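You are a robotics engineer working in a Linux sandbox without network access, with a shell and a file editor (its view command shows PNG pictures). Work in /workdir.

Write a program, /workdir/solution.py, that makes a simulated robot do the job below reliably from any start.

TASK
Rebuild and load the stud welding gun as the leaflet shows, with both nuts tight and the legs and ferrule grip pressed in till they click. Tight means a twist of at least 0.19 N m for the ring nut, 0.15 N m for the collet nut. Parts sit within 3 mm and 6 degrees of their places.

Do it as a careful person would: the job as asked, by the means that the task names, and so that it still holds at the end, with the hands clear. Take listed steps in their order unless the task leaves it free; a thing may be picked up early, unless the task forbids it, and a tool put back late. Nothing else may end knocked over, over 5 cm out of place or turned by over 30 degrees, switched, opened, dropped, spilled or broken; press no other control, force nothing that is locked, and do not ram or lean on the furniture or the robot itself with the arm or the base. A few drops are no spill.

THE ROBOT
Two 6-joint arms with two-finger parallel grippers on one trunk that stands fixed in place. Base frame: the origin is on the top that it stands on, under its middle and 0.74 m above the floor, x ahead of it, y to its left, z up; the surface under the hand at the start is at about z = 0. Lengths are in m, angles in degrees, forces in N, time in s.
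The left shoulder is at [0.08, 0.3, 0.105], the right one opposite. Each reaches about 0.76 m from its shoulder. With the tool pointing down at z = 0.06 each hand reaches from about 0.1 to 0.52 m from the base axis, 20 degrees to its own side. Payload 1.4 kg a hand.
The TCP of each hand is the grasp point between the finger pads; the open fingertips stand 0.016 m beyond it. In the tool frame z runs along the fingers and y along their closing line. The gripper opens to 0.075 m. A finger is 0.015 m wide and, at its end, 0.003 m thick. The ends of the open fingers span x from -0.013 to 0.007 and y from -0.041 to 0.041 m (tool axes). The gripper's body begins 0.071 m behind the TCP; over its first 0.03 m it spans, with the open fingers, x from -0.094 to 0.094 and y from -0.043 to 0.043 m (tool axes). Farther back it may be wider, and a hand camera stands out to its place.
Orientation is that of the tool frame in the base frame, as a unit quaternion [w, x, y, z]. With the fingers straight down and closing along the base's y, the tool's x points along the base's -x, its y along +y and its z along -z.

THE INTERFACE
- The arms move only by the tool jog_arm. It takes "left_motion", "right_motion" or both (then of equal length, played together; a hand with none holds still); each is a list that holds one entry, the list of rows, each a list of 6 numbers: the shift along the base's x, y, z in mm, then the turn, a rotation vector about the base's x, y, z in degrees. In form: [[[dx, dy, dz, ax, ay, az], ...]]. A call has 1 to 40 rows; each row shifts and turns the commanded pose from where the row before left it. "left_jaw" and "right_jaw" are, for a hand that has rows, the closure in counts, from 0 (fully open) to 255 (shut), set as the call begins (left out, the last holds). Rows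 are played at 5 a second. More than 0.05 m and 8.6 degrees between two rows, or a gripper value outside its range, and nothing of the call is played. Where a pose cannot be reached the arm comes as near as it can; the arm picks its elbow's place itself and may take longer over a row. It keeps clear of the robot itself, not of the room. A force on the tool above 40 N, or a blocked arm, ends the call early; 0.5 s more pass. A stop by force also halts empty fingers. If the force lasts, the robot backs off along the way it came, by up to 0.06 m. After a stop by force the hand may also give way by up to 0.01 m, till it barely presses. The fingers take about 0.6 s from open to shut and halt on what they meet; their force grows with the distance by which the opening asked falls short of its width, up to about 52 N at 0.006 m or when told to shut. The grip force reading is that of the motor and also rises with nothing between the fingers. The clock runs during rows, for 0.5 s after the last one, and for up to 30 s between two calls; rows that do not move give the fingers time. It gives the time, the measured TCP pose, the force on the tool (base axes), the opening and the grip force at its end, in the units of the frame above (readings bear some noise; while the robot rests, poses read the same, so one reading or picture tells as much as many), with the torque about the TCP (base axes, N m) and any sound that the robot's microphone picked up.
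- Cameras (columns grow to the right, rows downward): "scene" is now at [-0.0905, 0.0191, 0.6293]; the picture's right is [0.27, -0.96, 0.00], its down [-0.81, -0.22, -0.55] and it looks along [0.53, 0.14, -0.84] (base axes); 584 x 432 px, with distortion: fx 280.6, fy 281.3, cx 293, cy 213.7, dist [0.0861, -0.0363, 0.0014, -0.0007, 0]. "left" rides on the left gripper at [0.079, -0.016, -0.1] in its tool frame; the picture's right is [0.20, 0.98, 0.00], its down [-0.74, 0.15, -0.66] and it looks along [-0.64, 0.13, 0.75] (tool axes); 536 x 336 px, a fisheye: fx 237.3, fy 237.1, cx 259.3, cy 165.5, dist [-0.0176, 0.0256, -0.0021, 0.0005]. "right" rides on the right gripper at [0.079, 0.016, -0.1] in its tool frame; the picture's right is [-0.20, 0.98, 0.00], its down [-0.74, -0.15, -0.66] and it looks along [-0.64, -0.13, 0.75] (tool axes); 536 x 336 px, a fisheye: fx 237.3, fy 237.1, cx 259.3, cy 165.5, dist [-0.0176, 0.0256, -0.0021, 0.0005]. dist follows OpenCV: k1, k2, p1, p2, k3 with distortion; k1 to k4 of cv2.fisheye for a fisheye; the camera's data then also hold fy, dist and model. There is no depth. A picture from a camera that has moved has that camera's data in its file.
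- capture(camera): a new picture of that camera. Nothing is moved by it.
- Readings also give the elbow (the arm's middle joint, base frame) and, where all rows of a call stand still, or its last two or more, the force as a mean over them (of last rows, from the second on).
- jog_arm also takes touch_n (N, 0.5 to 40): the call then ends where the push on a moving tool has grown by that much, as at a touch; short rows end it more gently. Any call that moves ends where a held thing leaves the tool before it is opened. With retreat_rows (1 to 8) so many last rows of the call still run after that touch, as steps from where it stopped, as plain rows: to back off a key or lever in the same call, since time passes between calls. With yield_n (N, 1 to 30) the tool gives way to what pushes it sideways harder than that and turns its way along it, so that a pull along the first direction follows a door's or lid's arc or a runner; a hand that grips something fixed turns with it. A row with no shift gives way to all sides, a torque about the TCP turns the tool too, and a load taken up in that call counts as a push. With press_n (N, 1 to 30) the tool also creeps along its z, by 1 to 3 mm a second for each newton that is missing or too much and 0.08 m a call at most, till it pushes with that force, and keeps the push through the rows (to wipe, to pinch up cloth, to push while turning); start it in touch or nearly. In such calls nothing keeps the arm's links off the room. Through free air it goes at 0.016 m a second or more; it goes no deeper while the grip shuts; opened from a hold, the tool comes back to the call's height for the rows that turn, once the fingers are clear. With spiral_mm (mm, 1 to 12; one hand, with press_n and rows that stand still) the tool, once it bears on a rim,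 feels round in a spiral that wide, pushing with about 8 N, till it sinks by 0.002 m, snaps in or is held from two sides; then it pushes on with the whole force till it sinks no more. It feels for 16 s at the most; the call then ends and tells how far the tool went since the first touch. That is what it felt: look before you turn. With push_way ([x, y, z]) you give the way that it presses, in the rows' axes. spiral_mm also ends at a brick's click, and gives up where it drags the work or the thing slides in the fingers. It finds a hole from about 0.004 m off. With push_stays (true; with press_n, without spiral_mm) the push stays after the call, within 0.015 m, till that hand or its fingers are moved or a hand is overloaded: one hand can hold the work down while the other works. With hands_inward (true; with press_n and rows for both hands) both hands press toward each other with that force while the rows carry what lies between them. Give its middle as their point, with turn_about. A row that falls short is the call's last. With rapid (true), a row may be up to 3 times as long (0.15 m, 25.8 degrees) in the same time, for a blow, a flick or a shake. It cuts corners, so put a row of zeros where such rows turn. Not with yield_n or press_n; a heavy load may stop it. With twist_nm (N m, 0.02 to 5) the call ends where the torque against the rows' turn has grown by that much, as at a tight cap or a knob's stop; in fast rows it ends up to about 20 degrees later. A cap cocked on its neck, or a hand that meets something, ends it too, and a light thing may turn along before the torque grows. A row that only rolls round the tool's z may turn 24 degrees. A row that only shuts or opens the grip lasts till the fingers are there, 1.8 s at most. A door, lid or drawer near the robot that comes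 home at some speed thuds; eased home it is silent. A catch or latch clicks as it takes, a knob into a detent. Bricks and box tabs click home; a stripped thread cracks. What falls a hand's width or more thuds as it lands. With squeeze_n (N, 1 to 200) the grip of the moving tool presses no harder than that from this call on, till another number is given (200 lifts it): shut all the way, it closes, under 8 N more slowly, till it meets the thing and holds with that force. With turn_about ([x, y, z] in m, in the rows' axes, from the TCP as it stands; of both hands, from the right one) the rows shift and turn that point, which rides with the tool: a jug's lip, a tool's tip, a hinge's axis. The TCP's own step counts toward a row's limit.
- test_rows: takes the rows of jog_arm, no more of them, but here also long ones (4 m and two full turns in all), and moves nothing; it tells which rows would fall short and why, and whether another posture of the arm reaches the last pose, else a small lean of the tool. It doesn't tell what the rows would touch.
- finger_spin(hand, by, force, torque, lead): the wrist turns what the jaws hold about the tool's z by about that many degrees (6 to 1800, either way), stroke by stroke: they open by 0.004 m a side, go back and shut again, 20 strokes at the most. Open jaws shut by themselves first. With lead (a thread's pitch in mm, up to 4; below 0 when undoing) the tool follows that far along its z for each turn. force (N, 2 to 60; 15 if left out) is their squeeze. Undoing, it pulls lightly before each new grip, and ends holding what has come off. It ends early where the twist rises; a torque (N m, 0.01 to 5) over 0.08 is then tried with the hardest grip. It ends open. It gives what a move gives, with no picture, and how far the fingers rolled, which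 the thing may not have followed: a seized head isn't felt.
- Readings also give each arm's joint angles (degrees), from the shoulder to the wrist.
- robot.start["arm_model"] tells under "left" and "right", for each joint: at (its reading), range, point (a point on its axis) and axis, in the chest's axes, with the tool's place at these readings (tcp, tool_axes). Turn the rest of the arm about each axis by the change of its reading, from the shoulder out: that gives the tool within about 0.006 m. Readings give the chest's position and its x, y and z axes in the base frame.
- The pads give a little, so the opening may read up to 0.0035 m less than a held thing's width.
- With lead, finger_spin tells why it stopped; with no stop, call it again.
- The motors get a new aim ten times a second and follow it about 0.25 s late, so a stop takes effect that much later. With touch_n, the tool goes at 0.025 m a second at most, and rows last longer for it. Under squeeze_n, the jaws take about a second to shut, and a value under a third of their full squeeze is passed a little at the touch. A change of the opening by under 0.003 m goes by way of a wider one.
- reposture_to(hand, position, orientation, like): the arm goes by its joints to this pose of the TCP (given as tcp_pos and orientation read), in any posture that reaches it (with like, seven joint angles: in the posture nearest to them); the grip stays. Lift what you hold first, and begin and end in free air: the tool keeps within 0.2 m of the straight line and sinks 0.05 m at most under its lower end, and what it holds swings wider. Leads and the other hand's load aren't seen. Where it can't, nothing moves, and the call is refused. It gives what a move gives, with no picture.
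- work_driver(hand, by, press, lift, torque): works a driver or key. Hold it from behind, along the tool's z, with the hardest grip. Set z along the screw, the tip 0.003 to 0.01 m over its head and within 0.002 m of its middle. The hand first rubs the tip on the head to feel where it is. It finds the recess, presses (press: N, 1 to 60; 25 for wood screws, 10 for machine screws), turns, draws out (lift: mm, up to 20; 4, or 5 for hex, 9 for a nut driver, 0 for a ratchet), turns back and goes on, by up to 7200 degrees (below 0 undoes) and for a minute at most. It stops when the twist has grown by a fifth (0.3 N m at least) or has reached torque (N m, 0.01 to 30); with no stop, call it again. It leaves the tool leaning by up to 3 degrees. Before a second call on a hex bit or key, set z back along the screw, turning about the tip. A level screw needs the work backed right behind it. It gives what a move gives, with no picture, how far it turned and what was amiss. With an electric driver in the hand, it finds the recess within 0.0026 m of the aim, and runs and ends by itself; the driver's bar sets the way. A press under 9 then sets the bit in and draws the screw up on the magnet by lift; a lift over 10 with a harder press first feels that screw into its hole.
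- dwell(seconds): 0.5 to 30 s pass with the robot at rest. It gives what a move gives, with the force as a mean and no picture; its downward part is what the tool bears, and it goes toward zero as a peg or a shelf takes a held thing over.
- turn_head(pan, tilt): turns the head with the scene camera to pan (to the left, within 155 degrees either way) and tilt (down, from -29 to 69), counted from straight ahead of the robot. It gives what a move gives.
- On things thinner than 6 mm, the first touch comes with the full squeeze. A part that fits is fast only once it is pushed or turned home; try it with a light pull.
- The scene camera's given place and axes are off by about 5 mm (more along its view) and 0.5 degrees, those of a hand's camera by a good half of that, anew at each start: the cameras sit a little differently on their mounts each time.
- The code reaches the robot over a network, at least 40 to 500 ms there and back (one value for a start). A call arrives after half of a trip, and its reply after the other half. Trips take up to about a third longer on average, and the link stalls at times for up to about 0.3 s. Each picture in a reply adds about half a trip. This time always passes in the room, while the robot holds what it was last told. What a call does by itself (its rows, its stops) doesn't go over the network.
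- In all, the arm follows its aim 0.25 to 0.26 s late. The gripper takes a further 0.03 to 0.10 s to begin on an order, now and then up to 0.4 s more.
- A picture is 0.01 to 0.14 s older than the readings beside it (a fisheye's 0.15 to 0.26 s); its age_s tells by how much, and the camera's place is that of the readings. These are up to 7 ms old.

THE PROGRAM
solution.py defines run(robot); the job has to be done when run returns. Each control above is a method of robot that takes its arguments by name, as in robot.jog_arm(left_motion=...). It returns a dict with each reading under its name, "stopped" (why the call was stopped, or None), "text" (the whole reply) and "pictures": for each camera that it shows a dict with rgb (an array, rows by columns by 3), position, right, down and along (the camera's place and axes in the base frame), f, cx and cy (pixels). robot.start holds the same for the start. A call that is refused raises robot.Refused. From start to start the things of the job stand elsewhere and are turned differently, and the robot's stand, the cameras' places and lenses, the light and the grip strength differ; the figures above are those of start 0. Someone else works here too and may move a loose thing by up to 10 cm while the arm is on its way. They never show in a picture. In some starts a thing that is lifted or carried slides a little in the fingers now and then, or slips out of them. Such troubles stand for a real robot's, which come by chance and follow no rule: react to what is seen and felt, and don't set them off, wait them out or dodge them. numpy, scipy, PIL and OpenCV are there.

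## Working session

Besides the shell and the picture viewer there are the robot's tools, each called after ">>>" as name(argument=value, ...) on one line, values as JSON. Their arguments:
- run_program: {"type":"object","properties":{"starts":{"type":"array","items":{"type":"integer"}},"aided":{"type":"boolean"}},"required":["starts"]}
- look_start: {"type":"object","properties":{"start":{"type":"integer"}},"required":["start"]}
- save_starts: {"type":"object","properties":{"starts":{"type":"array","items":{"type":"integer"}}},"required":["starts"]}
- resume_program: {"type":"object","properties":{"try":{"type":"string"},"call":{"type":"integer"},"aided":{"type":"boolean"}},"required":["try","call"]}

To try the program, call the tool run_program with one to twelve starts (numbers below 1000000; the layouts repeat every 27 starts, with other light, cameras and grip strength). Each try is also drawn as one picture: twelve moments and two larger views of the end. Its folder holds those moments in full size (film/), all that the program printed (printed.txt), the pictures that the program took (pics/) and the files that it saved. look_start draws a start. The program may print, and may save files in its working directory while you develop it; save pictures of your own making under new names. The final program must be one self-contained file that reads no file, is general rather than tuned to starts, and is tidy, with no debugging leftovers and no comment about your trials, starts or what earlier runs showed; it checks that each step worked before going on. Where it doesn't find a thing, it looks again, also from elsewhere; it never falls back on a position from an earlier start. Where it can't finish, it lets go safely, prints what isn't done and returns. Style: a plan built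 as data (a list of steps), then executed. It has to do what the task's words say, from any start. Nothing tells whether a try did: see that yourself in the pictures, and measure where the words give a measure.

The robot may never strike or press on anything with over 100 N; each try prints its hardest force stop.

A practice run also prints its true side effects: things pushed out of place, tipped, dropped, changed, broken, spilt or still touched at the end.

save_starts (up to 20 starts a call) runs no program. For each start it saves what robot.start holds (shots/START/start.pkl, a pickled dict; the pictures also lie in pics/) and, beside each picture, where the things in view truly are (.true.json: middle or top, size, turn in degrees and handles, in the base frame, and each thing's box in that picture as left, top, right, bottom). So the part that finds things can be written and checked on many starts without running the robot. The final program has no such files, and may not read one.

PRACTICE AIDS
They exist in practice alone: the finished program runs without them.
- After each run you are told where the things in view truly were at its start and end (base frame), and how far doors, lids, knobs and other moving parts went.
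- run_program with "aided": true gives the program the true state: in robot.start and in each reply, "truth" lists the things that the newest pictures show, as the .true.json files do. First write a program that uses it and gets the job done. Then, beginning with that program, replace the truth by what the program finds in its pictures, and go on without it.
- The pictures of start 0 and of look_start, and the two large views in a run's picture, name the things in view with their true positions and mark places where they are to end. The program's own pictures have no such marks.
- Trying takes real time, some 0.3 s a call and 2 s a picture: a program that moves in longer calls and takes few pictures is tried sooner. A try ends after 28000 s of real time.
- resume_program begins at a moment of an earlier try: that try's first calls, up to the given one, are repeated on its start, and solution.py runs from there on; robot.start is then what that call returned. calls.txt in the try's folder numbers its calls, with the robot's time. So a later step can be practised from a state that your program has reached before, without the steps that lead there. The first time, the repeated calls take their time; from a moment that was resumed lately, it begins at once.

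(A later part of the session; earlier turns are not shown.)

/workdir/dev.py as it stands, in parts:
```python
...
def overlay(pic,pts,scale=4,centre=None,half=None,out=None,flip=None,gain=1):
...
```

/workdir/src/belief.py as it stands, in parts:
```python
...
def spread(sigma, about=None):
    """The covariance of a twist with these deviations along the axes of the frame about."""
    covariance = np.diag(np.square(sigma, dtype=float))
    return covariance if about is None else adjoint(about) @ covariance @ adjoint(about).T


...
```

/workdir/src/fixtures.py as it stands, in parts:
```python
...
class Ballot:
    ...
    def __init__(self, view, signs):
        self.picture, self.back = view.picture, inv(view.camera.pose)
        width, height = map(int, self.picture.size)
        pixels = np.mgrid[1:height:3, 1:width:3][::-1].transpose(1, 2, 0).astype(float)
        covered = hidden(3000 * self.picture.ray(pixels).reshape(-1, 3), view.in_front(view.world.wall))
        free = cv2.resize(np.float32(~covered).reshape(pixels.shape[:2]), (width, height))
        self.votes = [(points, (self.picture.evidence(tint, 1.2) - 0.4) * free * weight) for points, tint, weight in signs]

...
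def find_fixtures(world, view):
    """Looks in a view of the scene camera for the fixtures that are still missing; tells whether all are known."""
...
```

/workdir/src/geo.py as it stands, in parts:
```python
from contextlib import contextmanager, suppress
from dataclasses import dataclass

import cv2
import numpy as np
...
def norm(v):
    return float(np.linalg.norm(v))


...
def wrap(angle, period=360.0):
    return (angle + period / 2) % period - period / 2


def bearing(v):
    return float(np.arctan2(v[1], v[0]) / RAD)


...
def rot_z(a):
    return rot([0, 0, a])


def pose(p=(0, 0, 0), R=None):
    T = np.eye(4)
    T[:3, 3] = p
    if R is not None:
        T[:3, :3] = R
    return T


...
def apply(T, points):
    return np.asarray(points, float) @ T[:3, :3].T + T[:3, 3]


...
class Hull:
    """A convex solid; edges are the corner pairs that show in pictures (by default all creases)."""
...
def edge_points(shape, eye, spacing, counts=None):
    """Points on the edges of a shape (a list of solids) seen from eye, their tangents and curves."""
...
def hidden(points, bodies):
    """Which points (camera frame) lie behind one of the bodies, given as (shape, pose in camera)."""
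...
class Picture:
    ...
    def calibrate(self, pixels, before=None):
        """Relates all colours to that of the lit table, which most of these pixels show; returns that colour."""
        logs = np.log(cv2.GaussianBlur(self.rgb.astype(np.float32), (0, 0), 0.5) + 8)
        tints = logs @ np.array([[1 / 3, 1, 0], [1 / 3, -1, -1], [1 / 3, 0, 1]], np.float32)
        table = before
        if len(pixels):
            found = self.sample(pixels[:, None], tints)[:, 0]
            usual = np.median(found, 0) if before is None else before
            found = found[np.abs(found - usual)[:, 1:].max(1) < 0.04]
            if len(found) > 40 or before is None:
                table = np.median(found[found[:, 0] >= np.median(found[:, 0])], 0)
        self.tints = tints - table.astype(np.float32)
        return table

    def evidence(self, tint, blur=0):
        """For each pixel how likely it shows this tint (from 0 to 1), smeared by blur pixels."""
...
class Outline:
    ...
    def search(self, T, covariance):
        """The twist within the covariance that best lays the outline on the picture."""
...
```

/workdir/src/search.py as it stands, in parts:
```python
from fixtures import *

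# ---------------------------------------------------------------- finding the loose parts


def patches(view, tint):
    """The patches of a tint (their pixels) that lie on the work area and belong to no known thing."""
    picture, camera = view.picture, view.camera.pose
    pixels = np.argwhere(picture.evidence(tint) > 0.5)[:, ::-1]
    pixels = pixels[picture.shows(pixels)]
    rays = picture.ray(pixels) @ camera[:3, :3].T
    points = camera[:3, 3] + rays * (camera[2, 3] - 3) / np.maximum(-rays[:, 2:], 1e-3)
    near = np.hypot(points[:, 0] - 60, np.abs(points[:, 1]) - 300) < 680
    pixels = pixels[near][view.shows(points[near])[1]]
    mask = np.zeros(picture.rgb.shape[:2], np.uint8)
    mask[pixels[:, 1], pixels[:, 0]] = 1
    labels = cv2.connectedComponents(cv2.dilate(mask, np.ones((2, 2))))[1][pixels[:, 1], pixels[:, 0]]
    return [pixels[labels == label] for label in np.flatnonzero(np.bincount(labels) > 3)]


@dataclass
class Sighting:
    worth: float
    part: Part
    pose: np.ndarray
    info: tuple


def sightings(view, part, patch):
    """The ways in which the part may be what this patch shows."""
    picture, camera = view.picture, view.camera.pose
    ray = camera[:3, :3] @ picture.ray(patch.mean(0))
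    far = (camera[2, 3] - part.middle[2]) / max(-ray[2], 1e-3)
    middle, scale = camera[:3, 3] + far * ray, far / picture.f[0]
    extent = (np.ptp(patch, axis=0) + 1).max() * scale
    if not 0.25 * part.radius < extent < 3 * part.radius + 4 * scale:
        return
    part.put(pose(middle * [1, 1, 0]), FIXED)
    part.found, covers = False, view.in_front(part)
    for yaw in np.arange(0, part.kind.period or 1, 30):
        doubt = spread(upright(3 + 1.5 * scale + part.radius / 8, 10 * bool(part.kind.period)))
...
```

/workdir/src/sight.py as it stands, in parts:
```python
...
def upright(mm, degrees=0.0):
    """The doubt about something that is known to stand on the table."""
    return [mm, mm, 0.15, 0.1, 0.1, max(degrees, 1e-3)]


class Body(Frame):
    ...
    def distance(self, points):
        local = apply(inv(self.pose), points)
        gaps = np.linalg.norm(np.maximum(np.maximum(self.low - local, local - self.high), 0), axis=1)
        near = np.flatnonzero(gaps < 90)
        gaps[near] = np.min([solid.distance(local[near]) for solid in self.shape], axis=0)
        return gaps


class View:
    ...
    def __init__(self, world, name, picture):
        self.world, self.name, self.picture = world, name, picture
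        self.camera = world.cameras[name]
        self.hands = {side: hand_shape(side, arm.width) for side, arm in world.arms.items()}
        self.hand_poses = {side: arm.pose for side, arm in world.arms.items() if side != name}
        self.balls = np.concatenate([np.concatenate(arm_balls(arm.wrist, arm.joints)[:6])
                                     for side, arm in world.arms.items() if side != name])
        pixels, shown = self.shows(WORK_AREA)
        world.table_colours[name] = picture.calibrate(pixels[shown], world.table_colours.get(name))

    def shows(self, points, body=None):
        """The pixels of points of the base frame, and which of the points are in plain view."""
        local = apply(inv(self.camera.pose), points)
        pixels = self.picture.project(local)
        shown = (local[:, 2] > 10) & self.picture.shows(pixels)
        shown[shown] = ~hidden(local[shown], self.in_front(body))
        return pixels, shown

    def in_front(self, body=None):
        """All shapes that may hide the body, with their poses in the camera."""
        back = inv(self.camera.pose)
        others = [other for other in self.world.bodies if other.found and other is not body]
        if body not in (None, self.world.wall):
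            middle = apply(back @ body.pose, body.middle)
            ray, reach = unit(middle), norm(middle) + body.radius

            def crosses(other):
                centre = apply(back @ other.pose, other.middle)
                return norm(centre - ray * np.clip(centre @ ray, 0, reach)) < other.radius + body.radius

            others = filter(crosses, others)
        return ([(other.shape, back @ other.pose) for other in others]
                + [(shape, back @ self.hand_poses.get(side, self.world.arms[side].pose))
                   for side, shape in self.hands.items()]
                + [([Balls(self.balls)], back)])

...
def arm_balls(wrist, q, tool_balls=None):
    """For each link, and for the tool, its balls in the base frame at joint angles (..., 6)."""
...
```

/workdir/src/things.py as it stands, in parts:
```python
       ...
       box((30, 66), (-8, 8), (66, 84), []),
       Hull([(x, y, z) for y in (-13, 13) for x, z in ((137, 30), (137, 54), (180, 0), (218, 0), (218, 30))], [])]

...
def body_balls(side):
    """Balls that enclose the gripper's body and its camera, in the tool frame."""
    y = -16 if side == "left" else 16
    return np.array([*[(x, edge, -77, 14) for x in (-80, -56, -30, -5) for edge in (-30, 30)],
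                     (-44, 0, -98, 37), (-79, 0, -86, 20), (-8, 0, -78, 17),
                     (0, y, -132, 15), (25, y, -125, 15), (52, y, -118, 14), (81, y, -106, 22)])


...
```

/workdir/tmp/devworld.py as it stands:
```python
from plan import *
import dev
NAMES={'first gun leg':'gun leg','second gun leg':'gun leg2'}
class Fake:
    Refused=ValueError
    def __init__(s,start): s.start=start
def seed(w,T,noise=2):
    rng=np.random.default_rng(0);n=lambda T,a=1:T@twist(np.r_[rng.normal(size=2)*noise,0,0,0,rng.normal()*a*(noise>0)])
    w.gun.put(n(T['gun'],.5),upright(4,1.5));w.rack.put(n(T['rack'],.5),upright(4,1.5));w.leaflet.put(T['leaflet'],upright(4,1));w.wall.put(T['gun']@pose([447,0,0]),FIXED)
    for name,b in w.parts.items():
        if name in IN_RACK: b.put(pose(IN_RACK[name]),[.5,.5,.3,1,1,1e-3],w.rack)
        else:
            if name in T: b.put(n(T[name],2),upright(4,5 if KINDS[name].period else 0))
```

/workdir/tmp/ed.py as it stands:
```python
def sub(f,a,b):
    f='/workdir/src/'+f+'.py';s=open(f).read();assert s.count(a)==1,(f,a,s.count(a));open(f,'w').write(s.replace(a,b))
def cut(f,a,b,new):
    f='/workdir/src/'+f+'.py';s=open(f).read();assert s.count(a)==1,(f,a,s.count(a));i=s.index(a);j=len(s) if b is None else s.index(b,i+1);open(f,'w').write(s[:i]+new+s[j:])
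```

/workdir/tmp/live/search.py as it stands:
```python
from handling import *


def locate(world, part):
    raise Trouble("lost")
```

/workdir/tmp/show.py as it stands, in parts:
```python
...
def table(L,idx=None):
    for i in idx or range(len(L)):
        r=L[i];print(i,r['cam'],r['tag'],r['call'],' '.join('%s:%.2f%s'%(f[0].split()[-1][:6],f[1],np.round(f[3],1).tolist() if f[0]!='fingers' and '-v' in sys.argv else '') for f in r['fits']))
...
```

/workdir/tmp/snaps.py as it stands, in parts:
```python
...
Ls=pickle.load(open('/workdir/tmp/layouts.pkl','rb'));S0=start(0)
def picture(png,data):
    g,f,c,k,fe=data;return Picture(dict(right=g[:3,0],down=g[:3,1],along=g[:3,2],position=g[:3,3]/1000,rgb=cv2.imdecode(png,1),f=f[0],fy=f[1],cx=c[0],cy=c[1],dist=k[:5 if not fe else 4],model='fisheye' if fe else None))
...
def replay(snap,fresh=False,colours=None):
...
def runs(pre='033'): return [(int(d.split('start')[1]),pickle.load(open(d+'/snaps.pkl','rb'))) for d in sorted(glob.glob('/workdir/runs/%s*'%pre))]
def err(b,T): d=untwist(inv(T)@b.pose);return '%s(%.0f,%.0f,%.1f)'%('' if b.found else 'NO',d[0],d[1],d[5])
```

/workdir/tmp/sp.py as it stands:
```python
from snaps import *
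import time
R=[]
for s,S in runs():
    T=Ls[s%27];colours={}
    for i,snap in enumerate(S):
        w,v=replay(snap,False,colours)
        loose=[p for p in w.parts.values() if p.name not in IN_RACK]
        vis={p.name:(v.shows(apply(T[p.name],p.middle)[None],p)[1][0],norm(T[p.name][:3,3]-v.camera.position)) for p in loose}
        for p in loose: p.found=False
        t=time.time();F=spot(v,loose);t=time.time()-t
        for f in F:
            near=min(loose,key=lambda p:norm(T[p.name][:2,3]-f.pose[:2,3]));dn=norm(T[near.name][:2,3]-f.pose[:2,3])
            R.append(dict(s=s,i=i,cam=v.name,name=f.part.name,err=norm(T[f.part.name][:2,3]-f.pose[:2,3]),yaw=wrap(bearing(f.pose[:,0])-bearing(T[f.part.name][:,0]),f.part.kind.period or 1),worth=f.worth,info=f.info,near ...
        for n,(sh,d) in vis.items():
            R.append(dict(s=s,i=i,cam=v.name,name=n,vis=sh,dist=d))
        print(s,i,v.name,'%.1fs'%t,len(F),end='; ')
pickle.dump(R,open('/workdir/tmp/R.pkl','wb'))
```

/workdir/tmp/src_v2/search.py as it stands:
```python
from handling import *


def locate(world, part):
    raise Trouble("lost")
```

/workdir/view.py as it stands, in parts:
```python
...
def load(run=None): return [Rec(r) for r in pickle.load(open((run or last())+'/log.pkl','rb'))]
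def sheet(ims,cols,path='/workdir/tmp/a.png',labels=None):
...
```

```bash
cd /workdir && cat > tmp/t.py <<'EOF'
from snaps import *
import time
ims=[]
cols=dict(zip((BLUE,ORANGE,YELLOW,BLACK,SILVER,CREAM),((0,0,255),(255,100,0),(255,255,0),(255,0,255),(0,255,255),(0,255,0))))
for s,S in runs()[:2]:
    T=Ls[s%27];colours={}
    for i,snap in enumerate(S):
        w,v=replay(snap,False,colours)
        if i not in (0,5,7): continue
        loose=[p for p in w.parts.values() if p.name not in IN_RACK]
        for p in loose: p.found=False
        im=v.picture.rgb.copy()
        for t,c in cols.items():
            for p in patches(v,t): im[p[:,1],p[:,0]]=c
        if v.name!='scene': im=np.ascontiguousarray(im[::-1,::-1])
        ims.append(cv2.resize(im,(640,int(640*im.shape[0]/im.shape[1]))))
sheet(ims,3)
EOF
timeout 500 ./py tmp/t.py
```

```text
(no output)
```

View /workdir/tmp/a.png

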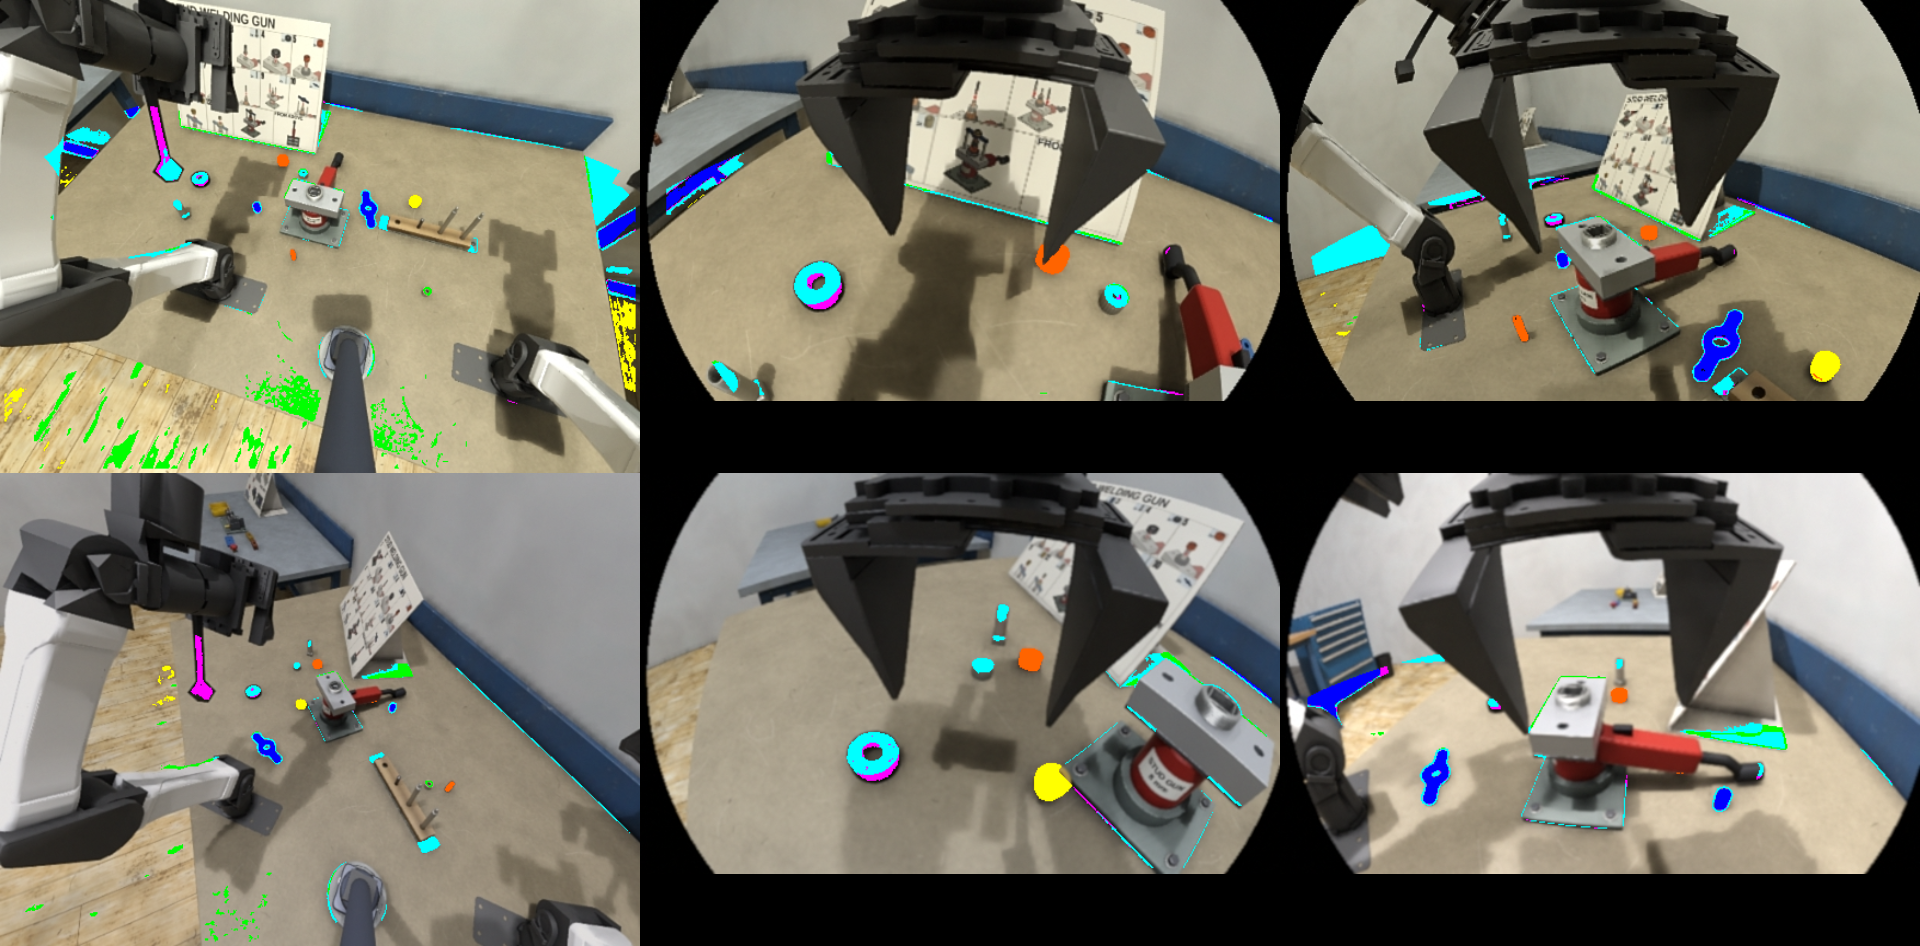

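```bash
cd /workdir && cp -r src tmp/src_v3 && cat > tmp/t.py <<'EOF'
from ed import *
sub('geo','''        self.tints = tints - table.astype(np.float32)
''','''        self.tints = tints - table.astype(np.float32)
        sheen = cv2.medianBlur((self.tints[::3, ::3, 0] * 400).clip(0, 255).astype(np.uint8), 21)
        self.tints[..., 0] -= cv2.resize(sheen, self.rgb.shape[1::-1]) / np.float32(400)
''')
sub('geo','from dataclasses import dataclass\n','from dataclasses import dataclass\nfrom functools import cached_property\n')
sub('sight','''        self.balls = np.concatenate([np.concatenate(arm_balls(arm.wrist, arm.joints)[:6])
                                     for side, arm in world.arms.items() if side != name])
''','''        self.balls = np.concatenate([balls for side, arm in world.arms.items() for balls in
                                     arm_balls(arm.wrist, arm.joints, body_balls(side)[-4:])[:1 if side == name else None]])
''')
sub('sight','''    def in_front(self, body=None):
''','''    def uncovered(self):
        """For each pixel how free it is (from 0 to 1) of all known things but the wall."""
        width, height = map(int, self.picture.size)
        pixels = np.mgrid[1:height:3, 1:width:3][::-1].transpose(1, 2, 0).astype(float)
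        covered = hidden(3000 * self.picture.ray(pixels).reshape(-1, 3), self.in_front(self.world.wall))
        return cv2.resize(np.float32(~covered).reshape(pixels.shape[:2]), (width, height))

    def in_front(self, body=None):
''')
cut('fixtures','''        width, height = map(int, self.picture.size)''','''        self.votes =''','''        free = view.uncovered()
''')
sub('geo','from functools import cached_property\n','')
open('/workdir/src/search.py','w').write('''from fixtures import *

# ---------------------------------------------------------------- finding the loose parts


def on_table(view, pixels, height=0.0):
    """The points at this height over the table that the pixels show, and how many mm a pixel spans there."""
    camera = view.camera.pose
    rays = view.picture.ray(pixels) @ camera[:3, :3].T
    far = (camera[2, 3] - height) / np.maximum(-rays[..., 2:], 1e-3)
    return camera[:3, 3] + far * rays, far[..., 0] / view.picture.f[0]


def patches(view, tint, free):
    """The patches of a tint (their pixels) that have bare table around them and belong to no known thing."""
    picture = view.picture
    mask = np.uint8((picture.evidence(tint) > 0.5) & (free > 0.5))
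    _, labels, stats, centres = cv2.connectedComponentsWithStats(cv2.dilate(mask, np.ones((3, 3))))
    points = on_table(view, centres)[0]
    near = (np.hypot(points[:, 0] - 60, np.abs(points[:, 1]) - 300) < 680) & (view.world.wall.distance(points) > 15)
    inner, found = cv2.erode(free, np.ones((5, 5))), []
    for label in np.flatnonzero(near & picture.shows(centres) & (stats[:, 4] > 15) & (stats[:, 4] < 20000)):
        own = np.uint8(labels == label)
        ring = (cv2.dilate(own, np.ones((9, 9))) - cv2.dilate(own, np.ones((5, 5)))) * free
        bare = (ring * picture.evidence(BENCH)).sum() / (ring.sum() + 1)
        if bare > 0.4 and (own * mask * inner).sum() > max(3, 0.35 * (own * mask).sum()):
            found.append((np.argwhere(own * mask)[:, ::-1], bare))
    return found


@dataclass
class Sighting:
    worth: float
    part: Part
    pose: np.ndarray
    info: tuple


def sightings(view, part, patch, bare):
    """The ways in which the part may be what this patch shows."""
    picture, camera = view.picture, view.camera.pose
    middle, scale = on_table(view, patch.mean(0), part.middle[2])
    extent = (np.ptp(patch, axis=0) + 1).max() * scale
    if not 0.25 * part.radius < extent < 3 * part.radius + 4 * scale:
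        return
    part.put(pose(middle * [1, 1, 0]), FIXED)
    part.found, covers = False, view.in_front(part)
    for yaw in np.arange(0, part.kind.period or 1, 30):
        doubt = spread(upright(3 + 1.5 * scale + part.radius / 8, 10 * bool(part.kind.period)))
        fit = view.fit(part.shape, inv(camera) @ pose(middle * [1, 1, 0], rot_z(yaw)), doubt, covers, part.kind.tint)
        if fit is not None:
            shifts = np.array([(0, 0), (1.5, 0), (-1.5, 0), (0, 1.5), (0, -1.5)])
            rays = picture.ray(patch[::1 + len(patch) // 200, None] + shifts).reshape(-1, 3)
            explained = hidden(3000 * rays, [(part.shape, fit.pose)]).reshape(-1, 5).any(1).mean()
            yield Sighting(explained * (fit.trust + fit.contrast), part, camera @ fit.pose,
                           (fit.trust, fit.contrast, explained, len(fit.outline), len(patch), scale, bare, extent / part.radius))


def spot(view, parts):
    """Looks in a view for these parts; each patch goes to the part that explains it best."""
    found, free = [], view.uncovered()
    for tint in {part.kind.tint for part in parts}:
        for patch, bare in patches(view, tint, free):
            found += [s for part in parts if part.kind.tint is tint for s in sightings(view, part, patch, bare)]
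    return found
''')
EOF
./py tmp/t.py; cat > tmp/t.py <<'EOF'
from snaps import *
import time,cProfile,pstats
for s,S in runs()[:2]:
    T=Ls[s%27];colours={}
    for i,snap in enumerate(S):
        t=time.time();w,v=replay(snap,False,colours);t0=time.time()-t
        loose=[p for p in w.parts.values() if p.name not in IN_RACK]
        for p in loose: p.found=False
        t=time.time();free=v.uncovered();n={k:len(patches(v,t_,free)) for k,t_ in dict(B=BLUE,O=ORANGE,Y=YELLOW,K=BLACK,S=SILVER,C=CREAM).items()}
        print(s,i,v.name,'%.1f %.1fs'%(t0,time.time()-t),n)
w,v=replay(S[0],False,colours)
for p in w.parts.values(): p.found=p.name in IN_RACK
pr=cProfile.Profile();pr.enable();spot(v,[p for p in w.parts.values() if not p.found]);pr.disable();pstats.Stats(pr).sort_stats('cumtime').print_stats(14)
EOF
timeout 500 ./py tmp/t.py | cut -c1-150
```

```text
54 0 scene 0.0 0.4s {'B': 4, 'O': 3, 'Y': 5, 'K': 9, 'S': 12, 'C': 16}
54 1 scene 0.0 0.4s {'B': 4, 'O': 3, 'Y': 9, 'K': 7, 'S': 15, 'C': 20}
54 2 scene 0.0 0.4s {'B': 2, 'O': 3, 'Y': 6, 'K': 4, 'S': 10, 'C': 15}
54 3 scene 0.0 0.4s {'B': 5, 'O': 3, 'Y': 4, 'K': 6, 'S': 10, 'C': 18}
54 4 left 0.0 0.2s {'B': 2, 'O': 2, 'Y': 0, 'K': 2, 'S': 5, 'C': 1}
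54 5 left 0.0 0.2s {'B': 0, 'O': 1, 'Y': 1, 'K': 2, 'S': 5, 'C': 2}
54 6 left 0.0 0.2s {'B': 3, 'O': 3, 'Y': 1, 'K': 4, 'S': 5, 'C': 1}
54 7 right 0.0 0.2s {'B': 2, 'O': 3, 'Y': 2, 'K': 5, 'S': 5, 'C': 2}
54 8 right 0.0 0.2s {'B': 1, 'O': 0, 'Y': 2, 'K': 3, 'S': 3, 'C': 6}
54 9 right 0.0 0.2s {'B': 2, 'O': 0, 'Y': 3, 'K': 5, 'S': 4, 'C': 2}
57 0 scene 0.0 0.3s {'B': 2, 'O': 3, 'Y': 2, 'K': 4, 'S': 6, 'C': 4}
57 1 scene 0.0 0.3s {'B': 2, 'O': 3, 'Y': 1, 'K': 6, 'S': 9, 'C': 5}
57 2 scene 0.0 0.3s {'B': 2, 'O': 3, 'Y': 1, 'K': 5, 'S': 7, 'C': 10}
57 3 scene 0.0 0.3s {'B': 2, 'O': 3, 'Y': 1, 'K': 7, 'S': 9, 'C': 2}
57 4 left 0.0 0.2s {'B': 0, 'O': 3, 'Y': 1, 'K': 2, 'S': 6, 'C': 1}
57 5 left 0.0 0.2s {'B': 0, 'O': 2, 'Y': 1, 'K': 1, 'S': 4, 'C': 0}
57 6 left 0.0 0.2s {'B': 2, 'O': 3, 'Y': 1, 'K': 2, 'S': 4, 'C': 1}
57 7 right 0.0 0.2s {'B': 2, 'O': 1, 'Y': 0, 'K': 3, 'S': 5, 'C': 2}
57 8 right 0.0 0.2s {'B': 1, 'O': 0, 'Y': 0, 'K': 1, 'S': 1, 'C': 0}
57 9 right 0.0 0.2s {'B': 2, 'O': 1, 'Y': 0, 'K': 5, 'S': 4, 'C': 1}
         920778 function calls (919673 primitive calls) in 2.627 seconds

   Ordered by: cumulative time
   List reduced from 277 to 14 due to restriction <14>

   ncalls  tottime  percall  cumtime  percall filename:lineno(function)
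        1    0.000    0.000    2.627    2.627 /workdir/src/search.py:59(spot)
       84    0.003    0.000    2.292    0.027 /workdir/src/search.py:39(sightings)
       52    0.007    0.000    2.175    0.042 /workdir/src/sight.py:85(fit)
       52    0.034    0.001    1.306    0.025 /workdir/src/geo.py:467(search)
      260    0.065    0.000    1.234    0.005 /workdir/src/geo.py:436(score)
      677    0.044    0.000    0.655    0.001 /workdir/src/geo.py:236(hidden)
      208    0.010    0.000    0.610    0.003 /workdir/src/geo.py:384(__init__)
      312    0.014    0.000    0.547    0.002 /workdir/src/geo.py:446(border)
      936    0.387    0.000    0.509    0.001 /workdir/src/geo.py:453(<genexpr>)
     1664    0.007    0.000    0.379    0.000 /workdir/src/geo.py:358(sample)
     1664    0.316    0.000    0.316    0.000 {remap}
     2040    0.139    0.000    0.289    0.000 /workdir/src/geo.py:130(hides)
     4915    0.120    0.000    0.242    0.000 /workdir/src/geo.py:172(hides)
     5408    0.136    0.000    0.241    0.000 /workdir/src/geo.py:328(project)
```

```bash
cd /workdir && time timeout 570 ./py tmp/sp.py | tail -c 300; cat > tmp/sp2.py <<'EOF'
from dev import *
R=pickle.load(open('/workdir/tmp/R.pkl','rb'))
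V=[r for r in R if 'vis' in r];F=[r for r in R if 'info' in r]
for n in sorted({r['name'] for r in V}):
    print('==',n)
    for cam in ('scene','hand'):
        tr=[];fa=[];miss=0
        for v in V:
            if v['name']!=n or (v['cam']=='scene')!=(cam=='scene'): continue
            fs=[f for f in F if (f['s'],f['i'],f['name'])==(v['s'],v['i'],n)]
            lim=12 if cam=='scene' else 10
            t=[f for f in fs if f['err']<lim and abs(f['yaw'])<(12 if 'plate' in n else 99)];o=[f for f in fs if f['err']>=25]
            if v['vis'] and v['dist']<(2000 if cam=='scene' else 450):
                if t: tr.append(max(f['worth'] for f in t))
                else: miss+=1
            if o: fa.append(max(o,key=lambda f:f['worth']))
        fa.sort(key=lambda f:-f['worth'])
        print(' ',cam,'n',len(tr),'miss',miss,'true q0,10,25,50',np.percentile(tr,[0,10,25,50]).round(2),'| false',' '.join('%.2f%s'%(f['worth'],'('+f['near'].split()[-1][:3]+')' if f['near'] else '') for f in fa[:8]))
EOF
./py tmp/sp2.py
```

```text
s 63; 79 5 left 2.2s 25; 79 6 left 4.4s 46; 79 7 right 2.6s 24; 79 8 right 1.0s 18; 79 9 right 3.9s 35; 80 0 scene 3.8s 79; 80 1 scene 3.8s 76; 80 2 scene 3.5s 62; 80 3 scene 5.4s 87; 80 4 left 6.1s 46; 80 5 left 1.0s 6; 80 6 left 4.7s 51; 80 7 right 3.0s 47; 80 8 right 0.8s 10; 80 9 right 4.7s 50; == ceramic ferrule
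  scene n 35 miss 4 true q0,10,25,50 [0.67 0.78 0.86 1.16] | false 0.78(pis) 0.77(pis) 0.71 0.66(pis) 0.65(spr) 0.62 0.62(pis) 0.61
  hand n 15 miss 0 true q0,10,25,50 [0.7  0.84 0.95 1.01] | false 1.08 0.63 0.56(pis) 0.55 0.53 0.52 0.47 0.46
== collet nut
  scene n 32 miss 3 true q0,10,25,50 [0.63 1.16 1.27 1.37] | false 1.37 1.18(nut) 0.95(spr) 0.91 0.88(spr) 0.88(spr) 0.87(spr) 0.86(spr)
  hand n 21 miss 0 true q0,10,25,50 [1.11 1.16 1.19 1.21] | false 1.31 1.19 1.10 1.07 1.01(spr) 0.99 0.94(fer) 0.94
== dust bellows
  scene n 37 miss 0 true q0,10,25,50 [1.39 1.41 1.45 1.48] | false 1.14(col) 1.13(col) 1.12(col) 1.09(col) 1.08(col) 1.08(col) 1.07(gri) 1.04(gri)
  hand n 18 miss 0 true q0,10,25,50 [1.36 1.45 1.51 1.57] | false 1.15(gri) 1.05(gri) 1.05(gri) 1.05(gri) 1.01(gri) 1.01(gri) 0.97(gri) 0.95(gri)
== ferrule grip
  scene n 39 miss 0 true q0,10,25,50 [0.91 1.15 1.33 1.45] | false 0.78 0.67 0.57 0.51 0.51 0.49 0.49 0.48
  hand n 15 miss 0 true q0,10,25,50 [1.12 1.23 1.51 1.57] | false 0.72(bel) 0.61 0.54 0.51 0.46 0.44 0.43 0.38
== foot plate
  scene n 36 miss 0 true q0,10,25,50 [1.37 1.42 1.45 1.5 ] | false 0.91 0.82 0.79 0.73 0.69 0.68 0.67 0.64
  hand n 16 miss 0 true q0,10,25,50 [1.32 1.36 1.47 1.56] | false 1.66 1.36 1.02 1.01 0.95 0.93 0.92(spr) 0.89
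== gun piston
  scene n 33 miss 0 true q0,10,25,50 [0.83 0.98 1.   1.04] | false 1.33 1.21 0.88(nut) 0.88(nut) 0.87(nut) 0.81(nut) 0.81(nut) 0.80(nut)
  hand n 21 miss 1 true q0,10,25,50 [0.71 0.81 0.83 0.93] | false 0.93(nut) 0.92 0.90 0.90(nut) 0.75(nut) 0.73 0.71 0.68
== plunge spring
  scene n 36 miss 0 true q0,10,25,50 [1.31 1.42 1.45 1.56] | false 0.87 0.79 0.59 0.44
  hand n 23 miss 0 true q0,10,25,50 [1.02 1.21 1.34 1.41] | false 1.11 0.91 0.85 0.71 0.62 0.62 0.61 0.58(pla)
== ring nut
  scene n 36 miss 1 true q0,10,25,50 [1.07 1.19 1.3  1.39] | false 0.92 0.90 0.87 0.86 0.82 0.80 0.78 0.75
  hand n 22 miss 2 true q0,10,25,50 [1.11 1.18 1.23 1.33] | false 1.03(spr) 0.92 0.82 0.81(spr) 0.78 0.75 0.72 0.67
== stud collet
  scene n 36 miss 2 true q0,10,25,50 [1.38 1.58 1.61 1.67] | false 0.70(gri) 0.66(gri) 0.60(bel) 0.60(gri) 0.59(gri) 0.58(bel) 0.56(bel) 0.56(gri)
  hand n 20 miss 0 true q0,10,25,50 [1.42 1.45 1.51 1.58] | false 1.19(bel) 1.11 0.99(bel) 0.75 0.67 0.64 0.64 0.61
real	5m34.042s
user	10m21.719s
sys	0m13.999s
```

```bash
cd /workdir && sed -i 's/^PYTHONPATH/OMP_NUM_THREADS=1 OPENBLAS_NUM_THREADS=1 PYTHONPATH/' py && cat > tmp/t.py <<'EOF'
from snaps import *
R=pickle.load(open('/workdir/tmp/R.pkl','rb'));F=[r for r in R if 'info' in r];RS=dict(runs())
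best={}
for f in F:
    if f['near'] is None:
        k=(f['s'],f['i'],round(f['pos'][0]/30),round(f['pos'][1]/30))
        if k not in best or f['worth']>best[k]['worth']: best[k]=f
fa=sorted(best.values(),key=lambda f:-f['worth'])[:24];ims=[];lab=[]
for f in fa:
    w,v=replay(RS[f['s']][f['i']]);px=v.shows(np.array([[*f['pos'],8]]))[0]
    ims.append(overlay(v.picture,[px],centre=px[0],half=40,out=240));lab.append('%.2f %s'%(f['worth'],f['name'][-10:]))
    print(f['s'],f['i'],f['name'],f['pos'].round(),np.round(f['info'],2))
sheet(ims,8,labels=lab)
EOF
./py tmp/t.py
```

```text
66 8 foot plate [ 307. -211.] [  0.88   0.79   0.99  29.   245.     0.97   0.88   0.36]
54 1 collet nut [148. 376.] [ 0.75  0.63  1.   12.   32.    2.84  0.91  1.83]
66 7 foot plate [166.  20.] [  0.67   0.7    1.    45.   182.     1.47   0.89   0.43]
54 1 gun piston [136. 354.] [ 0.71  0.61  1.   15.   32.    2.74  0.91  1.13]
54 5 collet nut [495. 641.] [ 0.62  0.75  0.96 19.   71.    1.93  0.89  1.34]
71 2 gun piston [ 162. -386.] [  0.65   0.65   0.93  18.   224.     2.8    0.91   2.47]
80 7 collet nut [244. 240.] [ 0.51  0.7   0.98 20.   63.    2.09  0.87  1.25]
71 4 plunge spring [198.  74.] [  0.59   0.69   0.87  57.   348.     1.19   0.88   2.72]
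79 9 stud collet [317. 375.] [ 0.62  0.54  0.95 26.   40.    3.15  0.85  1.27]
75 6 collet nut [149.  48.] [  0.49   0.62   1.    50.   148.     1.33   0.88   1.39]
71 2 gun piston [ 155. -374.] [  0.63   0.49   0.96  23.   224.     2.8    0.91   2.47]
54 5 ceramic ferrule [491. 646.] [ 0.53  0.6   0.96 17.   48.    1.93  0.9   1.65]
54 7 collet nut [202. 572.] [ 0.51  0.58  0.98 25.   48.    3.    0.84  1.64]
66 7 foot plate [147.  27.] [  0.53   0.57   0.98  41.   182.     1.47   0.89   0.43]
75 7 foot plate [ 232. -164.] [  0.56   0.53   0.93  44.   260.     1.11   0.88   0.38]
71 6 foot plate [ 577. -668.] [ 0.76  0.25  1.   41.    9.    4.54  0.5   0.78]
57 7 collet nut [532.  36.] [ 0.63  0.36  1.   21.   37.    1.66  0.88  0.91]
79 9 foot plate [152.  76.] [  0.63   0.4    0.91  48.   104.     1.7    0.89   0.38]
79 6 collet nut [393. 159.] [  0.53   0.41   1.    48.   159.     1.74   0.91   1.38]
71 4 foot plate [ 593. -689.] [ 0.57  0.41  0.95 58.   80.    4.23  0.46  1.66]
70 1 ring nut [167. 428.] [ 0.53  0.5   0.89 19.   56.    3.16  0.67  2.04]
80 7 gun piston [239. 217.] [ 0.58  0.34  1.   37.   63.    1.91  0.87  0.72]
75 6 ring nut [389. 165.] [ 0.66  0.26  1.   39.   89.    1.59  0.92  0.84]
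75 6 collet nut [396. 173.] [ 0.64  0.27  1.   26.   50.    1.63  0.76  0.81]
```

View /workdir/tmp/a.png

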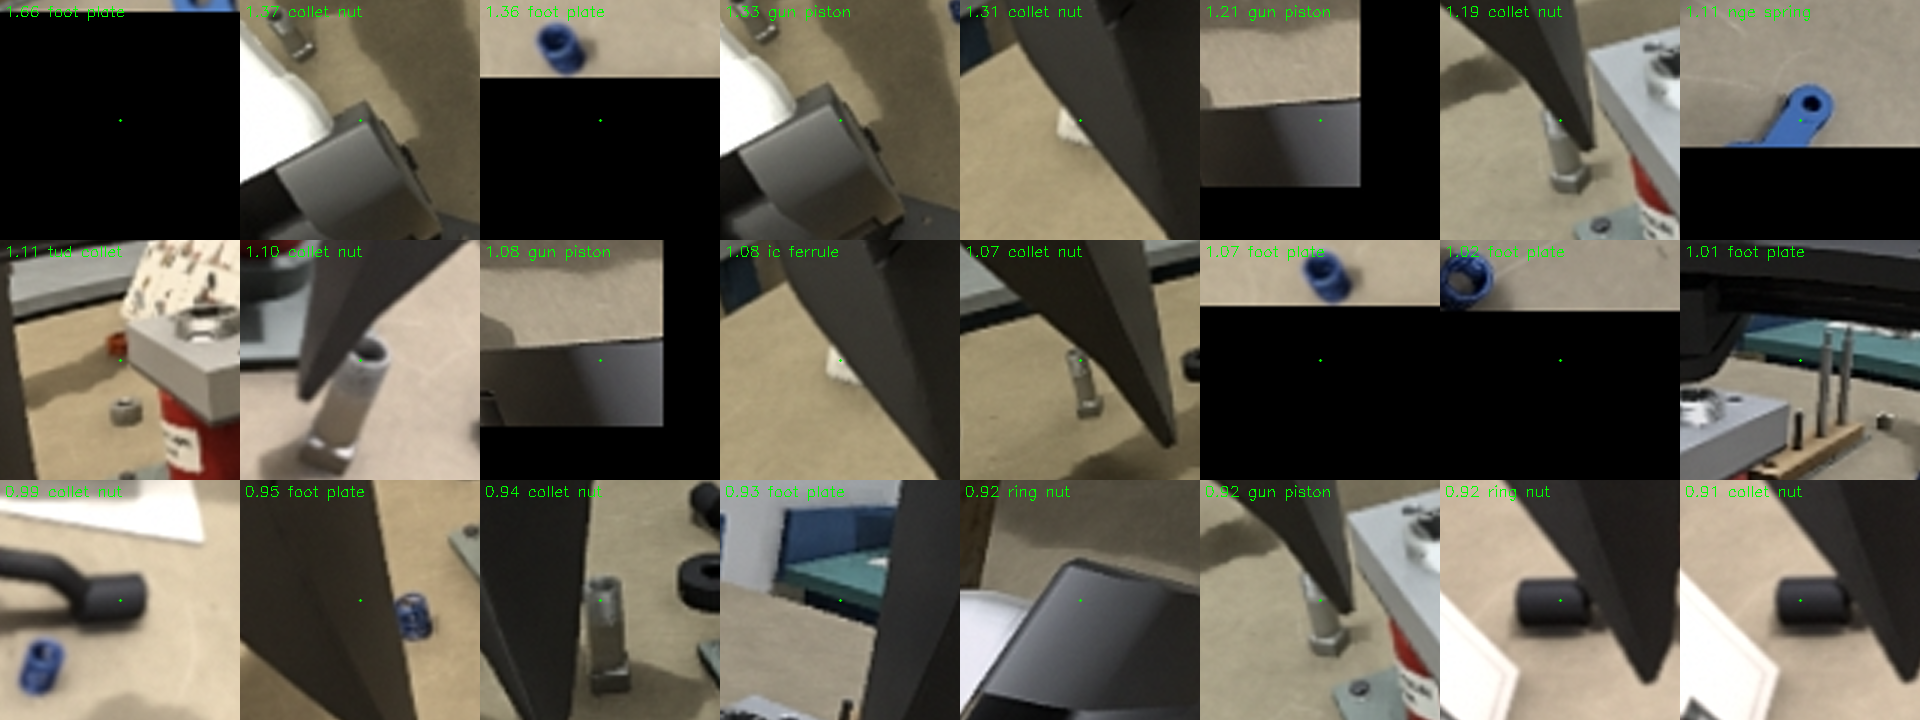

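```bash
cd /workdir && cat > tmp/t.py <<'EOF'
from snaps import *
RS=dict(runs());ims=[]
for s,i in ((57,7),(79,6),(75,6),(54,7),(54,4),(66,4),(70,7),(80,4)):
    w,v=replay(RS[s][i]);G=w.gun.pose
    c=GUN[-1].corners;pts=np.concatenate([np.linspace(a,b,12) for a in c for b in c if (a!=b).sum()==1 or (a[1]==b[1])])
    h=Hull(c);pts=edge_points([h],np.zeros(3),3)[0]
    px=v.shows(apply(G,pts))[0];ims.append(overlay(v.picture,[px],out=400))
sheet(ims,4)
for s,S in runs():
    T=Ls[s%27];o=[]
    for i in (0,2,3):
        w,v=replay(S[i],True);find_fixtures(w,v);W=inv(T['gun']@pose([447,0,0]))@w.wall.pose
        o+=[err(w.gun,T['gun']),err(w.rack,T['rack']),err(w.leaflet,T['leaflet']),'W%.0f |'%W[0,3]]
    print(s,*o)
EOF
./py tmp/t.py
```

```text
54 (-0,2,0.4) (2,0,0.5) (-4,-3,0.1) W1 | (-1,0,0.5) (2,-1,0.4) (-3,-3,0.1) W1 | (-0,0,0.2) (2,0,0.3) NO(171,-37,-75.9) W-1 |
57 (-2,0,0.1) (-3,0,-0.3) (2,-2,0.4) W2 | (-0,1,0.1) (-1,1,-0.3) (-1,-1,0.4) W0 | (-3,-1,-0.0) (-4,-1,-0.3) (4,-3,0.3) W2 |
63 (-0,-2,-0.1) (-0,-3,0.0) NO(110,17,98.6) W-3 | (1,-5,-0.1) (1,-7,-0.1) (6,2,0.3) W0 | (-2,-5,-0.2) (-3,-4,-0.6) NO(114,18,99.0) W-4 |
66 (-3,-8,-0.2) (-4,-9,-0.2) (10,-3,-0.4) W-5 | (-2,-6,-0.1) (-2,-7,0.1) (8,-3,-0.1) W-3 | (-7,-5,0.0) (-8,-5,-1.2) NO(113,-42,95.0) W-8 |
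69 (4,-9,-0.1) (4,-10,-0.0) (12,-1,-0.1) W2 | (7,-7,0.1) (7,-8,0.0) (9,5,-0.2) W4 | (1,-9,-0.2) (1,-9,-0.3) NO(742,-643,-156.7) W2 |
70 (4,5,-0.7) (2,4,-0.7) (-3,6,-0.1) W8 | (-4,10,-0.2) NO(-7,10,-0.2) (-9,-4,0.2) W-5 | (6,7,-0.3) (4,7,-1.4) (-7,6,0.3) W4 |
71 (-1,-2,-0.2) (-1,-1,-0.2) (2,-1,-0.2) W-4 | (1,1,-0.0) (0,1,-0.0) (-1,-0,-0.2) W-5 | (-1,-5,-0.2) (-2,-5,-0.2) NO(91,-77,73.6) W-1 |
75 (0,1,0.2) (2,1,-0.3) NO(115,-12,63.2) W-10 | (2,-1,0.1) (4,-1,0.1) NO(120,-6,57.5) W8 | (-1,2,0.6) (2,2,0.4) (705,-364,88.1) W-15 |
79 (1,-0,-0.5) (-1,-0,-0.2) (2,2,-0.2) W-7 | (2,3,-0.4) (1,3,-0.3) (-2,4,-0.1) W1 | (5,-4,-0.4) (4,-5,-0.3) NO(116,52,88.2) W3 |
80 (-1,8,0.7) (1,8,-0.6) (-10,-7,0.3) W-5 | (-1,6,0.5) (1,7,0.4) (-8,-6,0.1) W-5 | (0,6,0.6) (2,6,0.1) (-8,-6,0.2) W-0 |
```

View /workdir/tmp/a.png

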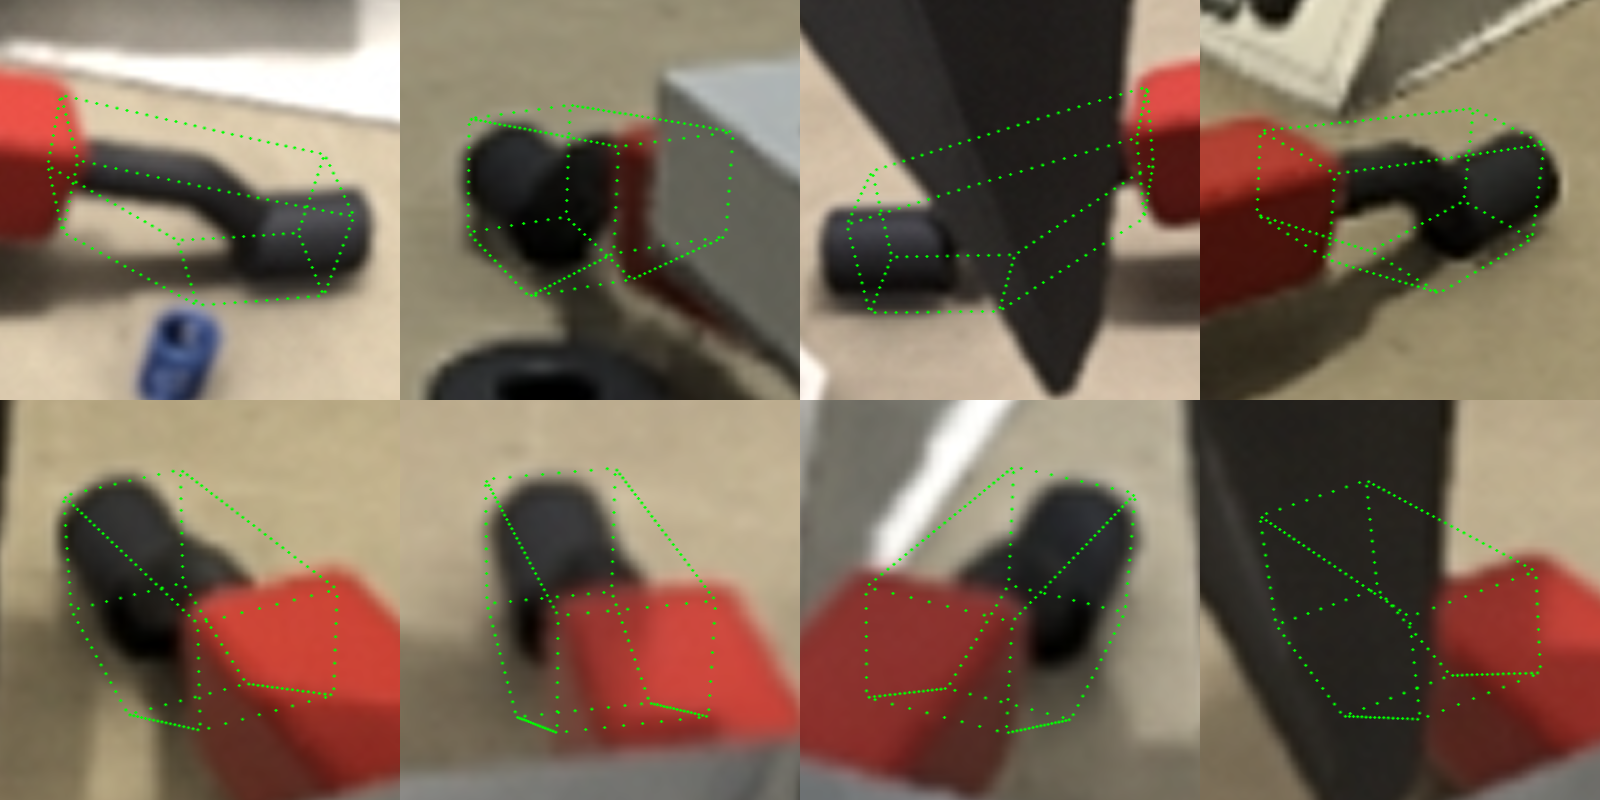

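```bash
cd /workdir && cat > tmp/t.py <<'EOF'
from snaps import *
from ed import *
sub('things','(180, 0), (218, 0), (218, 30))','(180, 0), (231, 0), (231, 28))')
for k,T in sorted(Ls.items()):
    L=T['leaflet'];p=L[:3,3];G=inv(T['gun'])@L
    print(k,p[:2].round(),'dist %.0f face %.0f'%(norm(p[:2]),wrap(bearing(-L[:3,1])-bearing(-p))),'in gun',G[:2,3].round(),round(bearing(G[:,0])),end=' || ' if k%2==0 else '\n')
RS=dict(runs());ims=[]
for s,i in ((63,0),(75,0),(75,2),(75,3)):
    w,v=replay(RS[s][i],True);find_fixtures(w,v);T=Ls[s%27]['leaflet']
    pts=edge_points(LEAFLET[:1],np.zeros(3),6)[0]
    ims.append(overlay(v.picture,[v.shows(apply(T,pts))[0],v.shows(apply(w.leaflet.pose,pts))[0]],centre=(292,216),half=(292,216),out=500))
    ims.append(cv2.resize(np.uint8(np.dstack([v.picture.evidence(PRINT),v.picture.evidence(PAPER),v.uncovered()*0.4])*255),(500,369)))
sheet(ims,4)
EOF
./py tmp/t.py
```

```text
0 [587. 433.] dist 729 face -33 in gun [307. 283.] -87 || 1 [606. 314.] dist 683 face -13 in gun [276. 314.] -76
2 [478. 379.] dist 610 face -50 in gun [148. 379.] -102 || 3 [766. 198.] dist 791 face -78 in gun [271. 282.] -109
4 [778. 255.] dist 819 face -62 in gun [240. 331.] -89 || 5 [729. 185.] dist 752 face -56 in gun [254. 246.] -87
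6 [610. 311.] dist 685 face -35 in gun [280. 211.] -98 || 7 [623. 329.] dist 705 face -34 in gun [293. 229.] -96
8 [638. 336.] dist 721 face -21 in gun [308. 286.] -83 || 9 [483. 527.] dist 715 face -49 in gun [203. 377.] -92
10 [616. 422.] dist 747 face -42 in gun [286. 322.] -98 || 11 [576. 408.] dist 706 face -35 in gun [296. 308.] -90
12 [636. 485.] dist 800 face -45 in gun [306. 335.] -98 || 13 [635. 471.] dist 791 face -45 in gun [305. 321.] -98
14 [556. 392.] dist 680 face -20 in gun [226. 292.] -75 || 15 [566. 453.] dist 725 face -27 in gun [286. 303.] -78
16 [518.  97.] dist 527 face -12 in gun [238. 247.] -91 || 17 [634. 306.] dist 704 face -22 in gun [304. 306.] -86
18 [625. 375.] dist 729 face -27 in gun [295. 275.] -86 || 19 [609. 332.] dist 694 face -38 in gun [279. 232.] -99
20 [505. 396.] dist 642 face -47 in gun [175. 296.] -99 || 21 [265. 417.] dist 494 face -10 in gun [302. 258.] -87
22 [643. 436.] dist 777 face -37 in gun [313. 336.] -93 || 23 [597. 431.] dist 736 face -37 in gun [267. 331.] -91
24 [560. 383.] dist 678 face -39 in gun [280. 283.] -95 || 25 [483. 388.] dist 620 face -40 in gun [203. 338.] -91
26 [584. 326.] dist 669 face -36 in gun [304. 276.] -97 || 
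```

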